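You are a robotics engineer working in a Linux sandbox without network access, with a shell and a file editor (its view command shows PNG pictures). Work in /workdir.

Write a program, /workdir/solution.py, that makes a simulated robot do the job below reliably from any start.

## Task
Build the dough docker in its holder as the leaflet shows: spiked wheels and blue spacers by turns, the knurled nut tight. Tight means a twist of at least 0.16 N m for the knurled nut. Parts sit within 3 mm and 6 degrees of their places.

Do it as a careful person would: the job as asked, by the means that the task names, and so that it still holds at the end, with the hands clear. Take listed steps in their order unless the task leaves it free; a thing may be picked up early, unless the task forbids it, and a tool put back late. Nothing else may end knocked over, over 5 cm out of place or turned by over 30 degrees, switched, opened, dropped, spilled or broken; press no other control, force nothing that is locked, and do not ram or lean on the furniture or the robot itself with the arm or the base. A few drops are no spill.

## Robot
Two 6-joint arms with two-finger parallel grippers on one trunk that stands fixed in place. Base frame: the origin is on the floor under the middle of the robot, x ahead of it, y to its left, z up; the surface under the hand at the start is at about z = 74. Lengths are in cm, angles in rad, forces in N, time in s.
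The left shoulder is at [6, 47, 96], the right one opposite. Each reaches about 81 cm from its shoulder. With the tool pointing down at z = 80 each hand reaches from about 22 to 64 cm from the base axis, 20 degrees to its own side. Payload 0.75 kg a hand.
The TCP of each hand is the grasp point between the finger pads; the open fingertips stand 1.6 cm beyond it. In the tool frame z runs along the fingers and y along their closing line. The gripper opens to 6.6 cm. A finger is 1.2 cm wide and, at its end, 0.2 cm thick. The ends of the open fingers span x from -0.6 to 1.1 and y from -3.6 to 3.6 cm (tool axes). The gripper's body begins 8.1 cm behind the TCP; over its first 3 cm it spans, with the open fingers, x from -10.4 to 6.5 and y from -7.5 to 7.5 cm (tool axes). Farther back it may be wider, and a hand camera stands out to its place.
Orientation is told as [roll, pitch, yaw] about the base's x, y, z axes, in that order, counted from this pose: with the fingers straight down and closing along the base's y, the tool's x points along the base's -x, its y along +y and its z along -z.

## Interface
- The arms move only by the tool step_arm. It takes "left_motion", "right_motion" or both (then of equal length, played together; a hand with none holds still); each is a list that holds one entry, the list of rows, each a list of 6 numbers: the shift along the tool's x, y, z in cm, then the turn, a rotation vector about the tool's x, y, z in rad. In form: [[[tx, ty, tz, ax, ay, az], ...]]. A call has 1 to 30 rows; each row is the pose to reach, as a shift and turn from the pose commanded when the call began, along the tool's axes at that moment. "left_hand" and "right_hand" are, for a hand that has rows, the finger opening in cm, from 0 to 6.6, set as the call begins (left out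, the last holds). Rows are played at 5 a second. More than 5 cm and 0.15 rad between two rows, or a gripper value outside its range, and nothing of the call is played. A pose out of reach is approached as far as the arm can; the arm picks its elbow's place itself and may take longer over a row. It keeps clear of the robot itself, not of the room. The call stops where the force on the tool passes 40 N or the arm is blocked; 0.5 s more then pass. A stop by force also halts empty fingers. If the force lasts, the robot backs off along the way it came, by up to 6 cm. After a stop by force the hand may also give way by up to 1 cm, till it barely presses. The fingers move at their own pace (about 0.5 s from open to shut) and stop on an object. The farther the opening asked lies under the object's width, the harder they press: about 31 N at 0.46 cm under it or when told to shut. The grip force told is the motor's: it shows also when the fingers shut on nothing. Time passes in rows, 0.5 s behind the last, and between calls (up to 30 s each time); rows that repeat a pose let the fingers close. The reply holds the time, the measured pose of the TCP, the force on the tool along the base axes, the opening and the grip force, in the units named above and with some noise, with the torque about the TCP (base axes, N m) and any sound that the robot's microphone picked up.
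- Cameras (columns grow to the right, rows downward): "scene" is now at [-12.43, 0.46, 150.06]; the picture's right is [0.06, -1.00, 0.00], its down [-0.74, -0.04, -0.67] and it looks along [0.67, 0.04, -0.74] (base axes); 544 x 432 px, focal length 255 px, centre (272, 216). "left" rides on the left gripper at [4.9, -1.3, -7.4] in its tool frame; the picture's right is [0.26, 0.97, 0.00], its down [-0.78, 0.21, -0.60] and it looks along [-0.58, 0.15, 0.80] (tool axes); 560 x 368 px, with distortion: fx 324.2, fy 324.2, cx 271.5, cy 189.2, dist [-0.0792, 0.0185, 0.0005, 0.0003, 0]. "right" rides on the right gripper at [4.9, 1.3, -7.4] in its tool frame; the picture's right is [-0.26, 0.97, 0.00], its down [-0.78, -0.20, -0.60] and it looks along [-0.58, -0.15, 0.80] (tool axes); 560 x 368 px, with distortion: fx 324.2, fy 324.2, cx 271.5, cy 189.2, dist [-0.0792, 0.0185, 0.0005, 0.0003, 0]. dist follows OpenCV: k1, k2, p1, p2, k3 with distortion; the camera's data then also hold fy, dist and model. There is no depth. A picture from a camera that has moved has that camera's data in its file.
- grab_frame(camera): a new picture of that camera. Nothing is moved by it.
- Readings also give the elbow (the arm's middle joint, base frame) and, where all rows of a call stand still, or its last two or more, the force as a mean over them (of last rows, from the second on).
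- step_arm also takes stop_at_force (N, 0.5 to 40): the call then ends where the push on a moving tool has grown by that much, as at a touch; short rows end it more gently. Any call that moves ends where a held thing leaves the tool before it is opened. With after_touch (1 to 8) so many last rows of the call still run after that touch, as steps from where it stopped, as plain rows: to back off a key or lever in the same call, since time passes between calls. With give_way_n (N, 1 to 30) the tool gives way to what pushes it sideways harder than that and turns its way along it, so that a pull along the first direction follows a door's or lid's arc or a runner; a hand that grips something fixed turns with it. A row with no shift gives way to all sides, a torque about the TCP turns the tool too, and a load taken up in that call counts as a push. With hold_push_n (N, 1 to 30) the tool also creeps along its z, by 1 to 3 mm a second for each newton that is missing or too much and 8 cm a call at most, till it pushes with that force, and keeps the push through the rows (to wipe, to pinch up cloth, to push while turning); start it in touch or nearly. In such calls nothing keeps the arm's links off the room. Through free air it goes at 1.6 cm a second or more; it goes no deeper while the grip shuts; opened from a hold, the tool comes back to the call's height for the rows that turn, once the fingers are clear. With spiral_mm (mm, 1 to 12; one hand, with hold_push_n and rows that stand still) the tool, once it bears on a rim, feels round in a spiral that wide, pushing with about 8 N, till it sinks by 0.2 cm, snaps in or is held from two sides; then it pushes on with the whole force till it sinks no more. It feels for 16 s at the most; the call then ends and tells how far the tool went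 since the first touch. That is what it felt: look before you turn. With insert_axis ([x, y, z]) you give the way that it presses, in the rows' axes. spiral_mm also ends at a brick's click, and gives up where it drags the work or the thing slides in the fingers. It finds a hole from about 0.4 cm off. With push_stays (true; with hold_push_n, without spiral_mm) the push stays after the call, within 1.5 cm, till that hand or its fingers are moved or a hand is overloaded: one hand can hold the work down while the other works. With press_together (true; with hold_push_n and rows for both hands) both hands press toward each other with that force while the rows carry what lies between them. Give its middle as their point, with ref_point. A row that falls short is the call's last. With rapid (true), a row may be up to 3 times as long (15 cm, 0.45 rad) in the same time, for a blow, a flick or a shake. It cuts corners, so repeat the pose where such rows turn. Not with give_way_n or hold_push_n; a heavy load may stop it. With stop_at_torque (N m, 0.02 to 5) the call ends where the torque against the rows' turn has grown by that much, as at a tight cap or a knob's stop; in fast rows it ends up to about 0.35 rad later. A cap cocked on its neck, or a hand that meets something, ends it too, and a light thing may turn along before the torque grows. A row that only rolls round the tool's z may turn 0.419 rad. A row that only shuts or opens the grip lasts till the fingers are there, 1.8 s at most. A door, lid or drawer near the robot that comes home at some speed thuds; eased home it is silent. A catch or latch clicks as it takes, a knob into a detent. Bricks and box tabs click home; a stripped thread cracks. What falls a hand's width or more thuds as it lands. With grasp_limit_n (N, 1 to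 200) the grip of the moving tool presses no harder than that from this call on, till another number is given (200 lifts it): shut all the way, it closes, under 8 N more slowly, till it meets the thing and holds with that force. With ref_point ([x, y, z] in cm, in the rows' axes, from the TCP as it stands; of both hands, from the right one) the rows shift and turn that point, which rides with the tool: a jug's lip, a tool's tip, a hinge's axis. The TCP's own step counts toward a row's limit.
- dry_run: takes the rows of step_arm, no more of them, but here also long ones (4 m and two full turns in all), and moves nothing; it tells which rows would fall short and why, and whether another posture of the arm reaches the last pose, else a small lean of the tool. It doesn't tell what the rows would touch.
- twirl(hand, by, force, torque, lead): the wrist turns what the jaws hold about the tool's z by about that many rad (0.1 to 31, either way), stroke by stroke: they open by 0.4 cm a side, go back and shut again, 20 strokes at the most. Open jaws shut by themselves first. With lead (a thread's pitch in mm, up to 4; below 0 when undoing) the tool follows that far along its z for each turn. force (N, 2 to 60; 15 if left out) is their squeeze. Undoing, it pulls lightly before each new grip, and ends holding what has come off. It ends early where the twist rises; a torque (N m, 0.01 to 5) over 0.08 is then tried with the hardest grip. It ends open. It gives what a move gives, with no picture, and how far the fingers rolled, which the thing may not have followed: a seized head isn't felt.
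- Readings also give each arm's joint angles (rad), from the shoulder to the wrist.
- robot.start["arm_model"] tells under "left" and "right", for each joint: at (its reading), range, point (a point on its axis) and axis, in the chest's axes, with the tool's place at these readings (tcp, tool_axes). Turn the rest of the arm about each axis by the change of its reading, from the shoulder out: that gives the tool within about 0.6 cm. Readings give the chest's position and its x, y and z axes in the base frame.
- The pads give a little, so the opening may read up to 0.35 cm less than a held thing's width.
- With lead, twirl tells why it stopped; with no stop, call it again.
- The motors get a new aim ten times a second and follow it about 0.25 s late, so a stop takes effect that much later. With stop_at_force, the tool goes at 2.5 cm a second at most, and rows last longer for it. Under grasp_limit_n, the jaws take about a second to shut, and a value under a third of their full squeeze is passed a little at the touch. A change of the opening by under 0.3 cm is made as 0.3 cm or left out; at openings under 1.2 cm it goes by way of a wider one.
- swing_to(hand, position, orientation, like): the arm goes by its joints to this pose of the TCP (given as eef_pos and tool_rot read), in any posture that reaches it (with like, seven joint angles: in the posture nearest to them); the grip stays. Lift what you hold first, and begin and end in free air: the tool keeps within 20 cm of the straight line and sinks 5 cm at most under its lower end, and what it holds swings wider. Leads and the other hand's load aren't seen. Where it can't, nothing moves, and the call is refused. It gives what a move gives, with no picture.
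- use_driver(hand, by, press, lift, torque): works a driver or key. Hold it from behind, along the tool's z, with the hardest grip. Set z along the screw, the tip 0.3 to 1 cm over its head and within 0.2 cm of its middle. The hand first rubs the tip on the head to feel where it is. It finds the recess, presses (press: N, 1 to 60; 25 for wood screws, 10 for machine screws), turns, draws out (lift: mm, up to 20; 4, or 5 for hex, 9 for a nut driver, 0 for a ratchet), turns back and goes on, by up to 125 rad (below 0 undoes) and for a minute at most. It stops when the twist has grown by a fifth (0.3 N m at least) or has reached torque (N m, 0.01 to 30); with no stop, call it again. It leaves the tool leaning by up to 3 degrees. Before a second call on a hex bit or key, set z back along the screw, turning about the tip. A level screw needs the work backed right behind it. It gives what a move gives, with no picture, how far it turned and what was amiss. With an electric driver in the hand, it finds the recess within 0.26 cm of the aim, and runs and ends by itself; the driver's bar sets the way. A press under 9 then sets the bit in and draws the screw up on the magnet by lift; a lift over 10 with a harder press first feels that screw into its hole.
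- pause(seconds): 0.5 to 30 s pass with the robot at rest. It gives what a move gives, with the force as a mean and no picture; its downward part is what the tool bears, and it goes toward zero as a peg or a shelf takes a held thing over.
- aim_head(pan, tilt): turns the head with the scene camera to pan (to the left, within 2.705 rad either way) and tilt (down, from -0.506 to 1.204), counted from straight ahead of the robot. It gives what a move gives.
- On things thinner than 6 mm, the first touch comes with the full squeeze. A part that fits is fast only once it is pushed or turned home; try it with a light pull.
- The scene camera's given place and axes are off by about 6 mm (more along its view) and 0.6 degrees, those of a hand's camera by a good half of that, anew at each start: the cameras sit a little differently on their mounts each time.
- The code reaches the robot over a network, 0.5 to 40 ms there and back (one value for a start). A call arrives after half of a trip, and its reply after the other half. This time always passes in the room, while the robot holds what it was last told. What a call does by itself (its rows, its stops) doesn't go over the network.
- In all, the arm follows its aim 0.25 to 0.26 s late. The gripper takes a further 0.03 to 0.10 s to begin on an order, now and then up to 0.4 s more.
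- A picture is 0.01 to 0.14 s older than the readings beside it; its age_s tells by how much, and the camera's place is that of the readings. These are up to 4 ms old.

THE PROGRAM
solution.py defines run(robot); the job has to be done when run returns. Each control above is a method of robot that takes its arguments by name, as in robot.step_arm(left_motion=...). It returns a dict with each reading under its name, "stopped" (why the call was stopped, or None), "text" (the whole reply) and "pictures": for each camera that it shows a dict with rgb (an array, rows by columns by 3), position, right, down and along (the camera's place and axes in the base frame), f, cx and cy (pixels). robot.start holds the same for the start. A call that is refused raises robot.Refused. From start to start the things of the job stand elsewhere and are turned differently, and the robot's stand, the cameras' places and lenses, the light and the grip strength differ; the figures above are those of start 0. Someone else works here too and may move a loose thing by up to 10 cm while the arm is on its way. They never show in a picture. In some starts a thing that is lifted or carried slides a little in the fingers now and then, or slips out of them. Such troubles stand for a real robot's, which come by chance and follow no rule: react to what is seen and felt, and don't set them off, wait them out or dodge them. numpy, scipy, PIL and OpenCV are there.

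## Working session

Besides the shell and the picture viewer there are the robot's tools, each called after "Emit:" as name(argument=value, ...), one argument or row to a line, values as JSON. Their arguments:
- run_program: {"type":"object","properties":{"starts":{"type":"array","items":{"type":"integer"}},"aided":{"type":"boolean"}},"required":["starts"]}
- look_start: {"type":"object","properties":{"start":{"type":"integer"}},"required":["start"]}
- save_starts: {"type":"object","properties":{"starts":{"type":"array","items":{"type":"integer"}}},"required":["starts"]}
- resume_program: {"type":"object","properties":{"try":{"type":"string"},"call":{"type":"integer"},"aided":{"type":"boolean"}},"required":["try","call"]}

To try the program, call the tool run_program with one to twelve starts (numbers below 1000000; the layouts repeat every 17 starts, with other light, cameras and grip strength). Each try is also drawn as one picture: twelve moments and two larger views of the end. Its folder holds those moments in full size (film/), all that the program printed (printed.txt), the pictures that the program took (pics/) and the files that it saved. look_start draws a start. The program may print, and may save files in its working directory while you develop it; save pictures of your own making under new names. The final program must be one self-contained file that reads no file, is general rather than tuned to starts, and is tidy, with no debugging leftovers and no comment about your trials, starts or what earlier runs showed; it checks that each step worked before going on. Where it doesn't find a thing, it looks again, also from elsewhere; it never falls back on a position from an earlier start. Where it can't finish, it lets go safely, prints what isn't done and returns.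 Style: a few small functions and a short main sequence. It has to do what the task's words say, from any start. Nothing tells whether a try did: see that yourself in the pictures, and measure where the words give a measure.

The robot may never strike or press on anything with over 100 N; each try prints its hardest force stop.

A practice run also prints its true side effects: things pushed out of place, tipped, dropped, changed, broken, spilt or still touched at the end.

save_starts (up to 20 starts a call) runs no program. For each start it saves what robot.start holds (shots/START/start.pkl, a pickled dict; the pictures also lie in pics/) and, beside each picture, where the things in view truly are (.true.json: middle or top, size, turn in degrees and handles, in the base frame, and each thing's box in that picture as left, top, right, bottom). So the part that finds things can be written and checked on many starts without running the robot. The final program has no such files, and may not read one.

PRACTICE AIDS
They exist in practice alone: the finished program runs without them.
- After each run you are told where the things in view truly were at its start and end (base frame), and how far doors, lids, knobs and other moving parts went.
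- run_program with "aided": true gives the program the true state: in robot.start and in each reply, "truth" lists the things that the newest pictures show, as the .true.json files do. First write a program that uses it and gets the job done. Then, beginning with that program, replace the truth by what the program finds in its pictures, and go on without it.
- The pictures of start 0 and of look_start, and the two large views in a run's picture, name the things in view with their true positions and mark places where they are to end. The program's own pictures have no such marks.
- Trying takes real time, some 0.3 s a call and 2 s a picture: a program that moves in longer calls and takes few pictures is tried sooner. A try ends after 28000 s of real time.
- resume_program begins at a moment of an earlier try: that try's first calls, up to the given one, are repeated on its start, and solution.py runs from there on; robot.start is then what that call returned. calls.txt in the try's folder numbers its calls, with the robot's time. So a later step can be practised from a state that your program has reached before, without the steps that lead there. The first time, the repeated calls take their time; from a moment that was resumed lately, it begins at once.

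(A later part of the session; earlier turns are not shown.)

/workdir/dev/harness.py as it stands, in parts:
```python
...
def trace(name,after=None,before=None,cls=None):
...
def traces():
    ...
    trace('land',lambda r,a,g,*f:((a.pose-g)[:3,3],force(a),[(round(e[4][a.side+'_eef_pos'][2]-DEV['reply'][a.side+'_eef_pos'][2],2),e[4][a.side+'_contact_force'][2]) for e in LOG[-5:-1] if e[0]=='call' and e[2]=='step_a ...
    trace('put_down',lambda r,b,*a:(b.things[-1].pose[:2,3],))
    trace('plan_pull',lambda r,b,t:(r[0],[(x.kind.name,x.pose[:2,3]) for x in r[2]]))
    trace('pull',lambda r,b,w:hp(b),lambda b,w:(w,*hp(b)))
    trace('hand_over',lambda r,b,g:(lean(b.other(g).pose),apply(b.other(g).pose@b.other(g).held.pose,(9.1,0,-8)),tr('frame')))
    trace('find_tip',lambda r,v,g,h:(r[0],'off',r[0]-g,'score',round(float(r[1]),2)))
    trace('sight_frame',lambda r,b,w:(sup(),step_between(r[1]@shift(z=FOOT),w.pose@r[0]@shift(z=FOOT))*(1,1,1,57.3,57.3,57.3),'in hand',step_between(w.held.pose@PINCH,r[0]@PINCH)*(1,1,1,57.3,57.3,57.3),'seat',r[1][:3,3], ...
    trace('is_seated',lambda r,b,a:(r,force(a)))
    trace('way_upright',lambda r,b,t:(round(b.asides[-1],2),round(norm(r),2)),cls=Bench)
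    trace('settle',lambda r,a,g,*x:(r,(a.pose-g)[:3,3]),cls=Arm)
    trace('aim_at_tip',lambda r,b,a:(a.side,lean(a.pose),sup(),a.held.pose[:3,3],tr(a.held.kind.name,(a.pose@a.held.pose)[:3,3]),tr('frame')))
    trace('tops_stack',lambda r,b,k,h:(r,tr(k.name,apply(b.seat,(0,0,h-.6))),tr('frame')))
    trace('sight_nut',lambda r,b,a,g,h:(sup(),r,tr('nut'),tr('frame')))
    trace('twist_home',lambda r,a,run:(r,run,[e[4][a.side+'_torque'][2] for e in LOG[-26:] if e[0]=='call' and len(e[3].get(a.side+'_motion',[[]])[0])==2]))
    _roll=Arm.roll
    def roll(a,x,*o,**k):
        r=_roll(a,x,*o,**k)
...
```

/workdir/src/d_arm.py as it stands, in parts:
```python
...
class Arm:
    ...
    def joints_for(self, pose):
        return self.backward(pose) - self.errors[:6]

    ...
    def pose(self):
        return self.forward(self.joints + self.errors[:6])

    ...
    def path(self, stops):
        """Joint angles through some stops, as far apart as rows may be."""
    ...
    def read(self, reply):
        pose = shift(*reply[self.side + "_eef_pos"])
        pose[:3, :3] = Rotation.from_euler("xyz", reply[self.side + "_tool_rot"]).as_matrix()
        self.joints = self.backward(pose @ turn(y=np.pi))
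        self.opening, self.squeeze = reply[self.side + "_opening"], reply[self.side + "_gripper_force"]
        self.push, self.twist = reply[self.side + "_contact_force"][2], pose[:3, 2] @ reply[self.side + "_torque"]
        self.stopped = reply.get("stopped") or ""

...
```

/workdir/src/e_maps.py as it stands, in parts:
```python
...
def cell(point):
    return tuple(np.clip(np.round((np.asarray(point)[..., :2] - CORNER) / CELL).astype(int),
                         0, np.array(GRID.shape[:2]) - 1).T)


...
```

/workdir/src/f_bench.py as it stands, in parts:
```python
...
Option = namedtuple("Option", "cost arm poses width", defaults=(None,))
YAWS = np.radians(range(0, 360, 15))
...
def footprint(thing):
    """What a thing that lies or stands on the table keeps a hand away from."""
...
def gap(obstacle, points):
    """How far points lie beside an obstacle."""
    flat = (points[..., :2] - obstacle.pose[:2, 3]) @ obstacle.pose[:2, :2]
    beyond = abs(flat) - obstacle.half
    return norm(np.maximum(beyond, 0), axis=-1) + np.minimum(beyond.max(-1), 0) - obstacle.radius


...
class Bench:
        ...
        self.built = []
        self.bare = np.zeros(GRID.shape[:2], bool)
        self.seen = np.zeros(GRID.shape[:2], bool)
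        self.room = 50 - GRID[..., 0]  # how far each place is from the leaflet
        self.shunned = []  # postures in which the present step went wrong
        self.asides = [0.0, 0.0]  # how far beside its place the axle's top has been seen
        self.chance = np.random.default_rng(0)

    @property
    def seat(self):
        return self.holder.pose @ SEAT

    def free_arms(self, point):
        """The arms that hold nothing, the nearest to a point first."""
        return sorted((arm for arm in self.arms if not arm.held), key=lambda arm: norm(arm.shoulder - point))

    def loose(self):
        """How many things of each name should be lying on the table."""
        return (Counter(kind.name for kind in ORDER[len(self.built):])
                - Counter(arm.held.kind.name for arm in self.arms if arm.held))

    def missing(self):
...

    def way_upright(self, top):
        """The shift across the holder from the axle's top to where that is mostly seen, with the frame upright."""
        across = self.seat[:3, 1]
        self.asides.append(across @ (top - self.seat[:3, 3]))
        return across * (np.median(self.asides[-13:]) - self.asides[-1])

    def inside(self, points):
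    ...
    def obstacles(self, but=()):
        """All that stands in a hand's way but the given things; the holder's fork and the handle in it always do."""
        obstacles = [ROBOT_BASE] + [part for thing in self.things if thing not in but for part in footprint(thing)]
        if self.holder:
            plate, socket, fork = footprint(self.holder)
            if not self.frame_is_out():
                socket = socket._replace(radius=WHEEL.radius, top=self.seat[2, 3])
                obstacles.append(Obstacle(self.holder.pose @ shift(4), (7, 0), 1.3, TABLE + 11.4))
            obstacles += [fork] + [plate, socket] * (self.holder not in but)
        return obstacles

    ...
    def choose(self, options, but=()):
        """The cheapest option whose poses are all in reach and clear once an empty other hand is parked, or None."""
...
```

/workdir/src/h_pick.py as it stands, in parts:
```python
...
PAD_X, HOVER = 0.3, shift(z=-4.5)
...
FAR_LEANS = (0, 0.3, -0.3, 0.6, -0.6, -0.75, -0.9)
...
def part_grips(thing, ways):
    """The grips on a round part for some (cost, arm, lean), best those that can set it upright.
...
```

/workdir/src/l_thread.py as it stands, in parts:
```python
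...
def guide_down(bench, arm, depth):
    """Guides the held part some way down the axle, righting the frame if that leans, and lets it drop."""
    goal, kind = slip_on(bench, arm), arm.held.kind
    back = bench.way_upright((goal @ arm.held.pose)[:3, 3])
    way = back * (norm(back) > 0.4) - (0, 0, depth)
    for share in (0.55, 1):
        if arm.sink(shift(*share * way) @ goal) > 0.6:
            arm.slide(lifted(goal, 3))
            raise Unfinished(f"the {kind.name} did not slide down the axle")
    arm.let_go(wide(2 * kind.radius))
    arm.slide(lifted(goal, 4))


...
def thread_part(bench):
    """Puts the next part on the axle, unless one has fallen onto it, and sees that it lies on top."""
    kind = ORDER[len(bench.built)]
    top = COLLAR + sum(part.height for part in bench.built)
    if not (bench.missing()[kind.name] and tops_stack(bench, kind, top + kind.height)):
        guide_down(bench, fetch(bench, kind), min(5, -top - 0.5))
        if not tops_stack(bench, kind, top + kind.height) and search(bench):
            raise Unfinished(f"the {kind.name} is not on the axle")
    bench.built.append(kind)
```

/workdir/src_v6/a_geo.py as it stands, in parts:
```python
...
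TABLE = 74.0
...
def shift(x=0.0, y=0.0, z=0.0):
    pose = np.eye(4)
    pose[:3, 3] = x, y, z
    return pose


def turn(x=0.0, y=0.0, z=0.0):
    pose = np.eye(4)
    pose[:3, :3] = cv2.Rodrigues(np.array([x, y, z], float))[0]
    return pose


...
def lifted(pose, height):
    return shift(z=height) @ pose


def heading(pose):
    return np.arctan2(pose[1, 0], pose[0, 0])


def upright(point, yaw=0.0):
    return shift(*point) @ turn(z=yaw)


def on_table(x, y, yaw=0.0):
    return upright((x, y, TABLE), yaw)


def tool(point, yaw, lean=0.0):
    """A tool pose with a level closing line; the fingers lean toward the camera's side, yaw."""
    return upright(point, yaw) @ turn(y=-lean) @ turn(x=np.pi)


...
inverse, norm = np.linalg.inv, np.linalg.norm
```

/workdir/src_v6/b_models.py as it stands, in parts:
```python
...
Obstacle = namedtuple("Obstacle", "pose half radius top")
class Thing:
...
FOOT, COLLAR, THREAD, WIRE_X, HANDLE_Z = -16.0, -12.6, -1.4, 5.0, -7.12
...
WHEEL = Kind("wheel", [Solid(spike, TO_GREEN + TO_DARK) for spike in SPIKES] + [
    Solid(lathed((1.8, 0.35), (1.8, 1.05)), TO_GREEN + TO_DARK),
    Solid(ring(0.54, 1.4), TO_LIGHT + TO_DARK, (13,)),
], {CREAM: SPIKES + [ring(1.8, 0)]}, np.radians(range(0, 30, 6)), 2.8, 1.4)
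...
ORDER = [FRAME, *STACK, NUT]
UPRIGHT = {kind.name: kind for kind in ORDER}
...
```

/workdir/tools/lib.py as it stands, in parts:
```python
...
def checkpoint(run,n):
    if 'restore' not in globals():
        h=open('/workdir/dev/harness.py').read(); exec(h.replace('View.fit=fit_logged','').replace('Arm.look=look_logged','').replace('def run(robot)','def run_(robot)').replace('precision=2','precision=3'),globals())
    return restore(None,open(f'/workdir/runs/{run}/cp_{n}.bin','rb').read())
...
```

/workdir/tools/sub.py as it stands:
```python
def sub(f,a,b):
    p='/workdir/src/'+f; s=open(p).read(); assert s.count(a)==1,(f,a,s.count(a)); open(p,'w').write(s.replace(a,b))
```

```bash
cd /workdir; cat > /tmp/fix.py <<'EOF'
exec(open('/workdir/tools/sub.py').read())
sub('f_bench.py','''    def way_upright(self, top):
        """The shift across the holder from the axle's top to where that is mostly seen, with the frame upright."""
        across = self.seat[:3, 1]
        self.asides.append(across @ (top - self.seat[:3, 3]))
        return across * (np.median(self.asides[-13:]) - self.asides[-1])
''','''    def way_upright(self, top, within=0.3):
        """The shift across the holder from the axle's top to where that is mostly seen, with the frame upright.

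        This sighting counts toward that place if it lies within some distance of it.
        """
        across = self.seat[:3, 1]
        aside = across @ (top - self.seat[:3, 3])
        if abs(aside - np.median(self.asides[-13:])) < within:
            self.asides.append(aside)
        return across * (np.median(self.asides[-13:]) - aside)
''')
sub('l_thread.py','bench.way_upright((goal @ arm.held.pose)[:3, 3])','bench.way_upright((goal @ arm.held.pose)[:3, 3], 0.75)')
EOF
python3 /tmp/fix.py
sed -i "s|trace('way_upright',lambda r,b,t:(round(b.asides\[-1\],2),round(norm(r),2)),cls=Bench)|trace('way_upright',lambda r,b,t,*w:(round(b.seat[:3,1]@(t-b.seat[:3,3]),2),round(norm(r),2)),cls=Bench)|" dev/harness.py; grep -c "t,\*w" dev/harness.py
cat tools/mock.py | head -80
cat > tools/t52.py <<'EOF'
# where dropped parts come to rest
exec(open('/workdir/tools/lib.py').read())
import re
for run in sorted(os.listdir('/workdir/runs')):
    if not re.match('04[0-9]_',run) or not os.path.exists(f'/workdir/runs/{run}/trace.txt'): continue
    T=open(f'/workdir/runs/{run}/trace.txt').read().split('\n')
    for i,l in enumerate(T):
        if 'INJECT' in l:
            m=next((x for x in T[i:i+4] if 'lies' in x),'')
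            print(run,l.split('INJECT')[1],m.split('lies')[-1])
EOF
python3 tools/t52.py | cut -c1-150
```

```text
1
import sys,traceback
exec(open('/workdir/tools/lib.py').read())
np.set_printoptions(precision=1,suppress=True)
LEAF={0:(76.3,11),1:(57.3,8),2:(54.7,4),3:(66.5,-7),4:(73.7,8),5:(54.2,-7),6:(72.2,-10),7:(61.7,0),8:(50,-1),9:(68.2,3),10:(58,-12),11:(66,5),12:(64.7,0),13:(51.5,11),14:(58.2,-5),15:(66.5,-12),16:(68,-10)}
EXTRA={2:[(SPACER,(28.5,18)),(SPACER,(26.4,10.2)),(SPACER,(24.6,-.4)),(SPACER,(23.5,4.6)),(NUT,(18.8,-4.6))],8:[(SPACER,p) for p in ((34.1,-14),(30.1,-8.5),(31.6,-1.2),(25.3,-10.6))]+[(NUT,(21.6,-30.7))],5:[(SPACER,(21.2,7.3))],6:[(SPACER,(47.8,-1.7))],13:[(NUT,(19.9,-21.2)),(SPACER,(20.5,8.6))],1:[(SPACER,(18.9,-2.4))]}
class World:
    class Refused(Exception): pass
    def __init__(s,n,seed=0):
        s.start=start(n); s.rng=rng=np.random.default_rng(seed*100+n); s.things=[]; s.t=0; s.calls=0; s.pics=0; s.on=[]; s.turned=0; s.notes=[]
        s.leaf=Obstacle(shift(LEAF[n][0]+10,LEAF[n][1]),(10,21),0,100)
        for t in things(n):
            c=np.r_[t['centre'][:2],TABLE]; y=np.radians(t['yaw']); k=t['name'].split()[-1]
            if k=='holder': s.holder=Thing(HOLDER,upright(c,y))
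            elif k=='frame': s.things.append(Thing(LYING_FRAMES[int(rng.integers(2)) if seed else 0],upright(c,y)))
            elif k!='leaflet': s.things.append(Thing(dict(wheel=WHEEL,spacer=SPACER,nut=NUT)[k],upright(c,y)))
        for k,p in EXTRA.get(n,[]):
            t=Thing(k,upright((*p,TABLE)))
            if not overlaps(t,s.things): s.things.append(t)
        def okay(t): 
            rest=[o for o in s.things+[s.holder] if o is not t]; P=apply(t.pose,np.vstack([q.corners for q in t.kind.solids]))
            return not overlaps(t,rest,1.5) and not any(overlaps(o,[t],1.5) for o in rest) and P[:,0].min()>18.5 and gap(s.leaf,P).min()>1 and abs(P[:,1]).max()<52
        for kind,cnt in ((SPACER,4),(NUT,1)):
            while sum(t.kind is kind for t in s.things)<cnt:
                t=Thing(kind,upright((s.holder.pose[0,3]-rng.uniform(10,22),s.holder.pose[1,3]+rng.uniform(-18,12),TABLE)))
                if okay(t): s.things.append(t)
        if seed:
            for t in [s.holder]+list(rng.choice(s.things,2)):
                old=t.pose
                for _ in range(200):
                    t.pose=shift(*rng.uniform(-7,7,2))@old@turn(z=rng.normal(0,.15))
                    if okay(t): break
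                else: t.pose=old
        s.state={k:v for k,v in s.start.items() if k!='pictures'}; s.cmd={}; s.at={}; s.held={'left':None,'right':None}
        s.arm={a:Arm(s,a,np.zeros(12)) for a in ('left','right')}
        for a in s.arm: s.cmd[a]=s.arm[a].aim; s.at[a]=s.cmd[a]; s.state[a+'_torque']=[0,0,0]; s.state[a+'_gripper_force']=0
    def reply(s,**k):
        for a,p in s.at.items():
            s.state[a+'_eef_pos']=p[:3,3]; s.state[a+'_tool_rot']=Rotation.from_matrix((p@turn(y=np.pi))[:3,:3]).as_euler('xyz')
        s.calls+=1; return dict(s.state,**dict(dict(stopped=None,text=''),**k))
    def aim_head(s,**k): return s.reply()
    def hand(s,a,o):
        p=s.at[a]; pad=apply(p,(.3,0,.8)); h=s.held[a]
        s.state[a+'_gripper_force']=0
        if not any(abs(o-w+.75)<.01 for w in (1,2,2.6,2.7,3.6,5.6)):
            s.state[a+'_opening']=o; s.held[a]=None
            if h and h[0] is not s.holder and not s.held['left' if a=='right' else 'right']:
                t=h[0]; seat=s.holder.pose@SEAT
                if norm(t.pose[:2,3]-seat[:2,3])<.5:
                    if t not in s.on: s.on.append(t)
                    if t in s.things: s.things.remove(t)
                elif t.kind.radius: assert t.pose[2,3]<TABLE+.5,'dropped'; s.notes.append('moved '+t.kind.name)
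                else:
                    s.notes.append('frame put down'); t.kind=max(LYING_FRAMES,key=lambda K:(t.pose@inverse(K.lying))[2,2]); t.pose=t.pose@inverse(t.kind.lying)
        elif not h:
            s.state[a+'_opening']=o
            for t in s.things+[s.holder]+[x for x in s.on if x.kind is NUT]:
                if t.kind is HOLDER: c=[(apply(t.pose@SOCKET,(0,0,1.8)),3.6)]
                elif t.kind.radius: c=[(apply(t.pose,(0,0,.7)),2*t.kind.radius)]
                else:
                    F=t.pose if t.kind is FRAME else t.pose@t.kind.lying; c=[(apply(F,(9.9,0,HANDLE_Z)),2.6),(apply(F,(0,0,-2.5)),1.)]
                for q,w in c:
                    if norm(q-pad)<1.1:
                        if t.kind.name=="frame" and t.kind is not FRAME: t.pose=t.pose@t.kind.lying; t.kind=FRAME
                        s.held[a]=(t,inverse(p)@t.pose); s.state[a+'_opening']=w-.12; s.state[a+'_gripper_force']=30
    def step_arm(s,**k):
        a='left' if 'left_motion' in k else 'right'; rows=k[a+'_motion'][0]; base=s.cmd[a]; arm=s.arm[a]; assert 1<=len(rows)<=30
        if a+'_hand' in k: assert 0<=k[a+'_hand']<=6.6; s.hand(a,k[a+'_hand'])
        s.t+=len(rows)/5+.5; out={}
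        if 'spiral_mm' in k:
            t=s.held[a][0]; rows=[step_between(base,lifted(base,(s.holder.pose@SEAT)[2,3]-.55-t.pose[2,3]))]; out=dict(stopped='measured one'); base=s.cmd[a]=s.at[a]
        for r in rows:
            p=base@moved(r); d=step_between(s.cmd[a],p); roll=norm(d[:5])<1e-6
            if norm(d[:3])>5 or norm(d[3:])>(.419 if roll else .15): raise s.Refused(f'row too long {d}')
            if not arm.reaches(p,-.02): s.notes.append('REACH '+caller()); s.cmd[a]=s.at[a]; return s.reply(text='out of reach')
            h=s.held[a]; s.cmd[a]=p; q=arm.backward(p); fr=arm.friction(q)*('spiral_mm' not in k); arm.joints=np.clip(arm.joints,q-fr,q+fr); p=s.at[a]=arm.forward(arm.joints); arm.opening=s.state[a+'_opening']
            if h and h[0] is s.holder:
                way=(p@h[1]@SOCKET-s.holder.pose@SOCKET)[:3,3]*(1,1,0); way=way*max(0,1-2/(norm(way)+1e-9)); s.holder.pose=trail(s.holder.pose,way,20)[-1].pose
                s.pulled=getattr(s,'pulled',0)+norm(way)
                for t in s.things:
                    if overlaps(t,[s.holder],-.1): s.notes.append('PUSHED '+t.kind.name)
042_start34  spacer 4 [44.55 18.37 96.28]  ([44.9, -8.0, 74.5], 65.0, 0) holder ([50.4, 10.5, 79.4], -74.0, 0)
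042_start35  wheel 3 [34.08  0.3  94.87]  ([35.7, 1.3, 79.1], 128.0, 2) holder ([34.8, 8.7, 79.4], 97.0, 0)
042_start35  wheel 9 [ 36.97   9.5  102.32]  ([35.5, 12.0, 75.9], 131.0, 0) holder ([34.8, 8.7, 79.4], 97.0, 0)
042_start36  frame 0 [ 38.2  -27.18  79.96]  ([38.2, -26.0, 75.3], -73.0, 88) holder ([38.0, 1.0, 79.4], -90.0, 0)
042_start36  wheel 1 [37.24 10.45 94.87]  ([35.4, 20.7, 74.7], 63.0, 0) holder ([38.0, 1.0, 79.4], -90.0, 0)
042_start36  spacer 2 [38.65  9.38 94.21]  ([38.0, 8.5, 80.5], -46.0, 0) holder ([38.0, 1.0, 79.4], -90.0, 0)
042_start36  wheel 7 [43.57 11.03 94.8 ]  ([45.3, 16.6, 74.7], 104.0, 180) holder ([38.0, 1.0, 79.4], -90.0, 0)
042_start37  spacer 2 [43.45 14.72 96.32]  ([37.4, 10.3, 74.5], 39.0, 0) holder ([48.2, 6.0, 79.4], -76.0, 0)
042_start37  spacer 6 [43.66  9.41 96.59]  ([43.8, 9.1, 75.7], -121.0, 0) holder ([48.2, 6.0, 79.4], -76.0, 0)
042_start37  wheel 7 [35.51  6.85 77.76]  ([34.1, 8.2, 74.7], -87.0, 0) holder ([48.2, 6.0, 79.4], -76.0, 0)
042_start39  frame 0 [ 33.69 -34.9   80.45]  ([35.0, -34.5, 75.3], -77.0, 88) holder ([42.5, 0.4, 79.4], -81.0, 0)
042_start39  wheel 3 [38.48 11.07 96.09]  ([41.3, 7.8, 80.5], -127.0, 0) holder ([42.5, 0.4, 79.4], -81.0, 0)
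042_start39  wheel 5 [31.63 16.47 80.27]  ([31.6, 15.7, 74.7], 150.0, 180) holder ([42.5, 0.4, 79.4], -81.0, 0)
042_start41  wheel 3 [39.91  8.21 96.02]  ([44.8, 6.5, 79.3], 60.0, 0) holder ([44.3, -0.9, 79.4], -94.0, 0)
042_start41  spacer 4 [ 48.07  12.2  104.68]  ([48.2, 11.0, 75.7], -124.0, 0) holder ([44.3, -0.9, 79.4], -94.0, 0)
042_start41  nut 10 [30.76  1.55 77.66]  ([30.1, 1.0, 74.7], 18.0, 0) holder ([44.3, -0.9, 79.4], -94.0, 0)
042_start45  spacer 2 [28.54  4.43 80.42]  ([26.8, 3.4, 74.5], -88.0, 0) holder ([42.1, 16.5, 79.4], 106.0, 0)
042_start45  wheel 5 [37.17 15.95 93.23]  ([44.2, 9.2, 80.5], 170.0, 0) holder ([42.1, 16.5, 79.4], 106.0, 0)
042_start45  wheel 7 [42.23 10.96 94.63]  ([44.2, 9.3, 81.7], 166.0, 0) holder ([42.1, 16.5, 79.4], 106.0, 0)
042_start46  spacer 6 [42.26  9.14 95.25]  ([42.2, 7.7, 75.7], -85.0, 180) holder ([43.5, -1.1, 79.4], -60.0, 0)
042_start46  wheel 7 [37.75 18.34 85.05]  ([36.8, 18.0, 74.9], 1.0, 168) holder ([43.5, -1.1, 79.4], -60.0, 0)
042_start46  nut 10 [ 35.5  -13.15  85.52]  ([25.6, -3.4, 74.7], -67.0, 0) holder ([43.5, -1.1, 79.4], -60.0, 0)
042_start49  wheel 5 [36.85 10.43 95.48]  ([37.4, 12.3, 74.9], 150.0, 12) holder ([37.1, -3.0, 79.4], -103.0, 0)
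042_start49  wheel 9 [36.6   6.39 95.49]  ([38.8, 4.3, 81.7], -91.0, 0) holder ([37.1, -3.0, 79.4], -103.0, 0)
042_start49  nut 10 [ 22.6  -23.75  80.  ]  ([21.4, -23.9, 74.7], -101.0, 0) holder ([37.1, -3.0, 79.4], -103.0, 0)
042_start50  wheel 1 [42.96 11.97 96.04]  ([42.7, 11.7, 76.1], 84.0, 15) holder ([43.2, 0.7, 79.4], -71.0, 0)
042_start50  spacer 8 [38.32 -8.95 80.44]  ([38.7, -9.2, 74.5], 100.0, 0) holder ([43.2, 0.7, 79.4], -71.0, 0)
042_start50  wheel 9 [39.27  9.92 94.6 ]  ([40.8, 7.8, 87.6], 114.0, 0) holder ([43.2, 0.7, 79.4], -71.0, 0)
```

```bash
cd /workdir; cat > tools/t53.py <<'EOF'
# from where can a part be picked up? t53.py run:cp kind step
exec(open('/workdir/tools/lib.py').read())
def cover(b,kind,step,xs,ys):
    rng=np.random.default_rng(0); out={}
    for x in xs:
        for y in ys:
            t=Thing(kind,on_table(x,y,rng.uniform(0,6)))
            if x-kind.radius<17.4 or b.room[cell(t.pose[:3,3])]<kind.radius: continue
            plate,ring_,fork=footprint(b.holder); p=t.pose[:3,3]
            if min(gap(ring_,p),gap(fork,p))<kind.radius*.8: continue
            if gap(plate,p)<0: t.pose=lifted(t.pose,.95)
            b.things=[t]
            opts=part_grips(t,[(abs(lean),arm,lean) for arm in b.arms for lean in FAR_LEANS])
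            out[x,y]=b.choose(opts,[t]) is not None
    return out
if __name__=='__main__':
  for a in sys.argv[3:]:
    run=a; cps=sorted(int(f.split('_')[-1][:-4]) for f in glob.glob(f'/workdir/runs/{run}/cp_*.bin')); b=checkpoint(run,cps[-4])
    for arm in b.arms: arm.held=None; arm.joints=arm.joints_for(arm.rest)
    kind=UPRIGHT[sys.argv[1]]; st=int(sys.argv[2]); s=b.seat[:2,3]; xs=np.arange(20,72,st); ys=np.arange(int(s[1])+24,int(s[1])-25,-st)
    t=time.time(); c=cover(b,kind,st,xs,ys); print(run,'seat',s,'yaw',np.degrees(heading(b.seat)).round(),round(time.time()-t))
    for x in xs[::-1]: print(f'{x:3d}',''.join(('O ' if norm(s-(x,y))<st else '  ') if (x,y) not in c else '. ' if c[x,y] else '# ' for y in ys))
EOF
(python3 tools/t53.py wheel 2 043_start44 > /tmp/a.txt &  python3 tools/t53.py wheel 2 043_start46 > /tmp/b.txt; wait); paste /tmp/a.txt /tmp/b.txt
```

```text
043_start44 seat [30.106  2.844] yaw -0.0 15	043_start46 seat [39.9   5.42] yaw -61.0 16
 70 . . . . . . #                                     	 70 . . . . . .                                       
 68 . . . . . . . #                                   	 68 . . . . . .                                       
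 66 . . . . . . . .                                   	 66 . . . . . . .                                   . 
 64 . . . . . . . .                                   	 64 . . . . . . .                     . . . . . . . . 
 62 . . . . . . . .                                   	 62 . . . . . . . . . . . . . . # # # . . . . . . . . 
 60 . . . . . . . . .                               . 	 60 . . . . . . . . . . . . . . . # # # . . . . . . . 
 58 . . . . . . . . .                     . . . . . . 	 58 . . . . . . . . . . . . . . . . # # # . . . . . . 
 56 . . . . . . . . .             . . . . . . . . . . 	 56 . . . . . . . . . . . . . . . . . # # # # . . . . 
 54 . . . . . . . . . . . # # # . . . . . . . . . . . 	 54 . . . . . . . . . . . . . . . . # # # # # . . . . 
 52 . . . . . . . . . . # # # # # . . . . . . . . . . 	 52 . . . . . . . . . . . . . . . # # # # # # . . . . 
 50 . . . . . . . . . . . # # . . . . . . . . . . . . 	 50 . . . . . . . . . . . . . # # # #       . . . . . 
 48 . . . . . . . . . .         . . . . . . . . . . . 	 48 . . . . . . . . . . . . # # # # #       . # . . . 
 46 . . . . . . . . . #         . . . . . . . . . . . 	 46 . . . . . . . . . . . # # # # # #         . . . . 
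 44 . . . . . . . . . #         . . . . . . . . . . . 	 44 . . . . . . . . . . # . # # # # # #       . . . . 
 42 . . . . . . . . . #         . . . . . . . . . . . 	 42 . . . . . . . . . . .       # # # . . # # . . . . 
 40 . . . . . . . . . # . # # # . . . . . . . . . . . 	 40 . . . . . . . . . .   O O   # . . . # . . . . . . 
 38 . . . . . . . . . # . # # . . . . . . . . . . . . 	 38 . . . . . . . . . # .   O   . . # . . . . . . . . 
 36 . . . . . . . . . # . # # . . . . . . . . . . . . 	 36 . . . . . . . . . . # .   . # . . . . . . . . . . 
 34 . . . . . . . . . # . #   # . . . . . . . . . . . 	 34 . . . . . . . . . . . . # . . . . . . . . . . . . 
 32 . . . . . . . . . #         . . . . . . . . . . . 	 32 . . . . . . . . . . . . . . . . . . . . . . . . . 
 30 . . . . . . . . . #   O O   . . . . . . . . . . . 	 30 . . . . . . . . . . . . . . . . . . . . . . . . . 
 28 . . . . . . . . . #         . . . . . . . . . . . 	 28 . . . . . . . . . . . . . . . . . . . . . . . . . 
 26 . . . . . . . . . # # # # # . . . . . . . . . . . 	 26 . . . . . . . . . . . . . . . . . . . . . . . . . 
 24 . . . . . . . . . # # # # # # # . . . . . . . . . 	 24 . . . . . . . . . . . . . . . . . . . . . . . . . 
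 22 . . . . . . . . # # # # # # # # . . . . . . . . . 	 22 . . . . . . . . . . . . . . . . . . . . . . . . . 
 20                                                   	 20                                                   
```

```bash
cd /workdir; cat > /tmp/fix.py <<'EOF'
exec(open('/workdir/tools/sub.py').read())
sub('f_bench.py','''                socket = socket._replace(radius=WHEEL.radius, top=self.seat[2, 3])
                obstacles.append(Obstacle(self.holder.pose @ shift(4), (7, 0), 1.3, TABLE + 11.4))
            obstacles += [fork] + [plate, socket] * (self.holder not in but)
''','''                stack = [socket._replace(radius=WHEEL.radius, top=self.seat[2, 3] + self.stack_top + WHEEL.height),
                         socket._replace(radius=1.4, top=self.seat[2, 3])]
                obstacles.append(Obstacle(self.holder.pose @ shift(4), (7, 0), 1.3, TABLE + 11.4))
            obstacles += [fork] + [plate, *stack] * (self.holder not in but)
''')
sub('f_bench.py','''            plate, socket, fork = footprint(self.holder)
''','''            plate, socket, fork = footprint(self.holder)
            stack = [socket]
''')
sub('f_bench.py','''    def free_arms(self, point):''','''    @property
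    def stack_top(self):
        """The height of the stack's top, from the axle's tip."""
        return COLLAR + sum(kind.height for kind in self.built)

    def free_arms(self, point):''')
sub('l_thread.py','''    kind = ORDER[len(bench.built)]
    top = COLLAR + sum(part.height for part in bench.built)
''','''    kind, top = ORDER[len(bench.built)], bench.stack_top
''')
EOF
python3 /tmp/fix.py
cat > tools/t54.py <<'EOF'
# from where can a part be picked up or dragged? kind step runs
exec(open('/workdir/tools/lib.py').read())
def drags(b,t,rolls,offs):
    out=[]
    for off in offs:
        p=t.pose[:3,3]+off+(0,0,t.kind.height)
        for yaw in YAWS:
            for lean in FAR_LEANS:
                for roll in rolls:
                    pose=tool(p,yaw,lean)@turn(x=roll)@shift(-PAD_X,0,-1.65)
                    out+=[Option(abs(lean)+abs(roll),arm,[pose@HOVER,pose],-1.79) for arm in b.arms]
    return out
def cover(b,kind,step,xs,ys):
    rng=np.random.default_rng(0); out={}
    for x in xs:
        for y in ys:
            t=Thing(kind,on_table(x,y,rng.uniform(0,6)))
            if x-kind.radius<17.4 or b.room[cell(t.pose[:3,3])]<kind.radius: continue
            plate,ring_,fork=footprint(b.holder); p=t.pose[:3,3]
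            if min(gap(ring_,p),gap(fork,p))<kind.radius*.8: continue
            if gap(plate,p)<0: t.pose=lifted(t.pose,.95)
            b.things=[t]
            opts=part_grips(t,[(abs(lean),arm,lean) for arm in b.arms for lean in FAR_LEANS])
            out[x,y]='.' if b.choose(opts,[t]) else 'a' if b.choose(drags(b,t,[0],[np.zeros(3)]),[t]) else 'b' if b.choose(drags(b,t,[-.5,.5],[np.zeros(3)]),[t]) else '#'
    return out
for a in sys.argv[3:]:
    run=a; cps=sorted(int(f.split('_')[-1][:-4]) for f in glob.glob(f'/workdir/runs/{run}/cp_*.bin')); b=checkpoint(run,cps[-4])
    for arm in b.arms: arm.held=None; arm.joints=arm.joints_for(arm.rest)
    kind=UPRIGHT[sys.argv[1]]; st=int(sys.argv[2]); s=b.seat[:2,3]; xs=np.arange(20,66,st); ys=np.arange(int(s[1])+18,int(s[1])-19,-st)
    t=time.time(); c=cover(b,kind,st,xs,ys); print(run,len(b.built),np.degrees(heading(b.seat)).round(),round(time.time()-t),' '*12)
    for x in xs[::-1]: print(f'{x:3d}',''.join(('O ' if norm(s-(x,y))<st else '  ') if (x,y) not in c else c[x,y]+' ' for y in ys))
EOF
for k in wheel spacer; do (python3 tools/t54.py $k 2 043_start44 > /tmp/a.txt; python3 tools/t54.py $k 2 043_start34 > /tmp/c.txt ) &  (python3 tools/t54.py $k 2 043_start46 > /tmp/b.txt; python3 tools/t54.py $k 2 043_start35 > /tmp/d.txt); wait; paste /tmp/a.txt /tmp/b.txt /tmp/c.txt /tmp/d.txt; done
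```

```text
043_start44 6 -0.0 18             	043_start46 9 -61.0 18             	043_start34 9 -75.0 17             	043_start35 9 101.0 17             
 64 . . . . .                             	 64 . . . .                     . a . . . 	 64 . . . . . . . . . . . . . a a # # # # 	 64                                       
 62 . . . . .                             	 62 . . . . . . . . . . . a # a . . . . . 	 62 . . . . . . . . . . . . . . b # # # b 	 62                                     . 
 60 . . . . . .                           	 60 . . . . . . . . . . . . a a . . . . . 	 60 . . . . . . . . . . . . b b b # # a a 	 60                                     . 
 58 . . . . . .                     . . . 	 58 . . . . . . . . . . . . . a b a . . . 	 58 . . . . . . . . . . a b b b b # # b a 	 58                                     . 
 56 . . . . . .             . . . . . . . 	 56 . . . . . . . . . . . . . . b a a . . 	 56 . . . . . . . . a a a a b # #     # a 	 56 . .                                 . 
 54 . . . . . . . a a a a . . . . . . . . 	 54 . . . . . . . . . . . . . a a a a . . 	 54 . . . . . . . a a a a # # #         . 	 54 . . . . . . . . . .               . . 
 52 . . . . . . . a a a a a . . . . . . . 	 52 . . . . . . . . . . . a a a b b a a . 	 52 . . . . . . . .     # # # #         . 	 52 . . . . . . . . . . . . . . . . . . . 
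 50 . . . . . . . . . # . . . . . . . . . 	 50 . . . . . . . . . . a a b b       . a 	 50 . . . . . . .   O O   # # # #       . 	 50 . . . . . . . . . . . . . . . . . . . 
 48 . . . . . . .         . . . . . . . . 	 48 . . . . . . . . . a a a a #       . a 	 48 . . . . . . a   O O   a . . .   . . . 	 48 . . . . . . . . . . . . . . . . . . . 
 46 . . . . . . a         . . . . . . . . 	 46 . . . . . . . . a a a a # #         . 	 46 . . . . . . a         . . . a . . . . 	 46 . . . . . . . . . a a . . . . . . . . 
 44 . . . . . . a         . . . . . . . . 	 44 . . . . . . . a . a a # # # #       . 	 44 . . . . . . . . . . a a . . . . . . . 	 44 . . . . . . . . a a a . . . . . . . . 
 42 . . . . . . a         . . . . . . . . 	 42 . . . . . . . .       # # a . . a . . 	 42 . . . . . . . . . . . . . . . . . . . 	 42 . . . . . . a a a a . . . . . . . . . 
 40 . . . . . . a . # # a . . . . . . . . 	 40 . . . . . . .   O O   a . . . a . . . 	 40 . . . . . . . . . . . . . . . . . . . 	 40 . a a a . . . a       . . . . . . . . 
 38 . . . . . . a . # # . . . . . . . . . 	 38 . . . . . . a .   O   . . a . . . . . 	 38 . . . . . . . . . . . . . . . . . . . 	 38 .       a a a     O   . . . . . . . . 
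 36 . . . . . . a . # # . . . . . . . . . 	 36 . . . . . . . a .   . a . . . . . . . 	 36 . . . . . . . . . . . . . . . . . . . 	 36         # # # #   O   . . . . . . . . 
 34 . . . . . . a . #   a . . . . . . . . 	 34 . . . . . . . . . . . . . . . . . . . 	 34 . . . . . . . . . . . . . . . . . . . 	 34 .       # a a a       . . . . . . . . 
 32 . . . . . . a         . . . . . . . . 	 32 . . . . . . . . . . . . . . . . . . . 	 32 . . . . . . . . . . . . . . . . . . . 	 32 .       . . . . a a a . . . . . . . . 
 30 . . . . . . a   O O   . . . . . . . . 	 30 . . . . . . . . . . . . . . . . . . . 	 30 . . . . . . . . . . . . . . . . . . . 	 30 .     . a a a a a a a a . . . . . . . 
 28 . . . . . . a         . . . . . . . . 	 28 . . . . . . . . . . . . . . . . . . . 	 28 . . . . . . . . . . . . . . . . . . . 	 28 . . . . . . . . . . . . . . . . . . . 
 26 . . . . . . a a a a a . . . . . . . . 	 26 . . . . . . . . . . . . . . . . . . . 	 26 . . . . . . . . . . . . . . . . . . . 	 26 a a a . . . . . . . . . . . . . . . . 
 24 . . . . . . a a a a a a . . . . . . . 	 24 . . . . . . . . . . . . . . . . . . . 	 24 . . . . . . . . . . . . . . . . . . . 	 24 . . . . . . . . . . . . . . . . . . . 
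 22 . . . . . . a a a a a a . . . . . . . 	 22 . . . . . . . . . . . . . . . . . . . 	 22 . . . . . . . . . . . . . . . . . . . 	 22 . . . . . . . . . . . . . . . . . . . 
 20                                       	 20                                       	 20                                       	 20                                       
043_start44 6 -0.0 37             	043_start46 9 -61.0 34             	043_start34 9 -75.0 33             	043_start35 9 101.0 32             
 64 . . . . . .                           	 64 . . . . . . . . . . b # # # . . . . . 	 64 . . . . . . . . . . . . . . a # # # # 	 64                                     . 
 62 . . . . . .                           	 62 . . . . . . . . . . . b # b . . . . . 	 62 . . . . . . . . . . . . . . b # # # b 	 62                                   . . 
 60 . . . . . . .                     . . 	 60 . . . . . . . . . . . . a a . . . . . 	 60 . . . . . . . . . . . . b b b # # a a 	 60                                   . . 
 58 . . . . . . .           . . . . . . . 	 58 . . . . . . . . . . . . . a b b . . . 	 58 . . . . . . . . . . . b b b # # # b a 	 58 . .                               . . 
 56 . . . . . . . . a a . . . . . . . . . 	 56 . . . . . . . . . . . . . . b a a . . 	 56 . . . . . . . . . a a a b # # # # # a 	 56 . . . . . . . . .                 . . 
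 54 . . . . . . . . . a . . . . . . . . . 	 54 . . . . . . . . . . . . . . a a a . . 	 54 . . . . . . . a a . a # # # #     # # 	 54 . . . . . . . . . . . . . . . . . . . 
 52 . . . . . . . a a a a . . . . . . . . 	 52 . . . . . . . . . . . . . a b b a a . 	 52 . . . . . . . . a b # # # # #     # . 	 52 . . . . . . . . . . . . . . . . . . . 
 50 . . . . . . . . a # . . . . . . . . . 	 50 . . . . . . . . . . . a b . b   # # . 	 50 . . . . . . . . O O # # # # #     . . 	 50 . . . . . . . . . . . . . . . . . . . 
 48 . . . . . . a . # # . . . . . . . . . 	 48 . . . . . . . . . . a . a #       # a 	 48 . . . . . . a . O O # a . . . . . . a 	 48 . . . . . . . . . . . . . . . . . . . 
 46 . . . . . . a .       . . . . . . . . 	 46 . . . . . . . . a a . a # # #     a . 	 46 . . . . . . a . # # . . . . a . . . . 	 46 . . . . . . . . . . . . . . . . . . . 
 44 . . . . . . a .       . . . . . . . . 	 44 . . . . . . . a . a a # # # #   . . a 	 44 . . . . . . . . . . a a . . . . . . . 	 44 . . . . . . . . . . a . . . . . . . . 
 42 . . . . . . a . # # . . . . . . . . . 	 42 . . . . . . . . #   # # # . . . a . . 	 42 . . . . . . . . . . . . . . . . . . . 	 42 . . . . . . . a a . . . . . . . . . . 
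 40 . . . . . . a . # # . . . . . . . . . 	 40 . . . . . . . . O O   a . . . . . . . 	 40 . . . . . . . . . . . . . . . . . . . 	 40 . . a a . . . . . # a . . . . . . . . 
 38 . . . . . . a . # # . . . . . . . . . 	 38 . . . . . . . .   O a . . a . . . . . 	 38 . . . . . . . . . . . . . . . . . . . 	 38 . . . . . . a a   O   . . . . . . . . 
 36 . . . . . . a . # # . . . . . . . . . 	 36 . . . . . . . a . . . a . . . . . . . 	 36 . . . . . . . . . . . . . . . . . . . 	 36 a     # # # # #   O   . . . . . . . . 
 34 . . . . . . a . # # . . . . . . . . . 	 34 . . . . . . . . . a . . . . . . . . . 	 34 . . . . . . . . . . . . . . . . . . . 	 34 #     # # a a . . . . . . . . . . . . 
 32 . . . . . . a .     . . . . . . . . . 	 32 . . . . . . . . . . . . . . . . . . . 	 32 . . . . . . . . . . . . . . . . . . . 	 32 .     . . . . . . a a a . . . . . . . 
 30 . . . . . . a . O O # . . . . . . . . 	 30 . . . . . . . . . . . . . . . . . . . 	 30 . . . . . . . . . . . . . . . . . . . 	 30 . . . . a a . a a . . . . . . . . . . 
 28 . . . . . . a .     a . . . . . . . . 	 28 . . . . . . . . . . . . . . . . . . . 	 28 . . . . . . . . . . . . . . . . . . . 	 28 . . . . . . . . . . . . . . . . . . . 
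 26 . . . . . . a . a a a . . . . . . . . 	 26 . . . . . . . . . . . . . . . . . . . 	 26 . . . . . . . . . . . . . . . . . . . 	 26 . . . . . . . . . . . . . . . . . . . 
 24 . . . . . . a a a a a a . . . . . . . 	 24 . . . . . . . . . . . . . . . . . . . 	 24 . . . . . . . . . . . . . . . . . . . 	 24 . . . . . . . . . . . . . . . . . . . 
 22 . . . . . . . . a a . . . . . . . . . 	 22 . . . . . . . . . . . . . . . . . . . 	 22 . . . . . . . . . . . . . . . . . . . 	 22 . . . . . . . . . . . . . . . . . . . 
 20 . . . . . . . b a b . . . . . . . . . 	 20 . . . . . . . . . . . . . . . . . . . 	 20 . . . . . . . . . . . . . . . . . . . 	 20 . . . . . . . . . . . . . . . . . . . 
```

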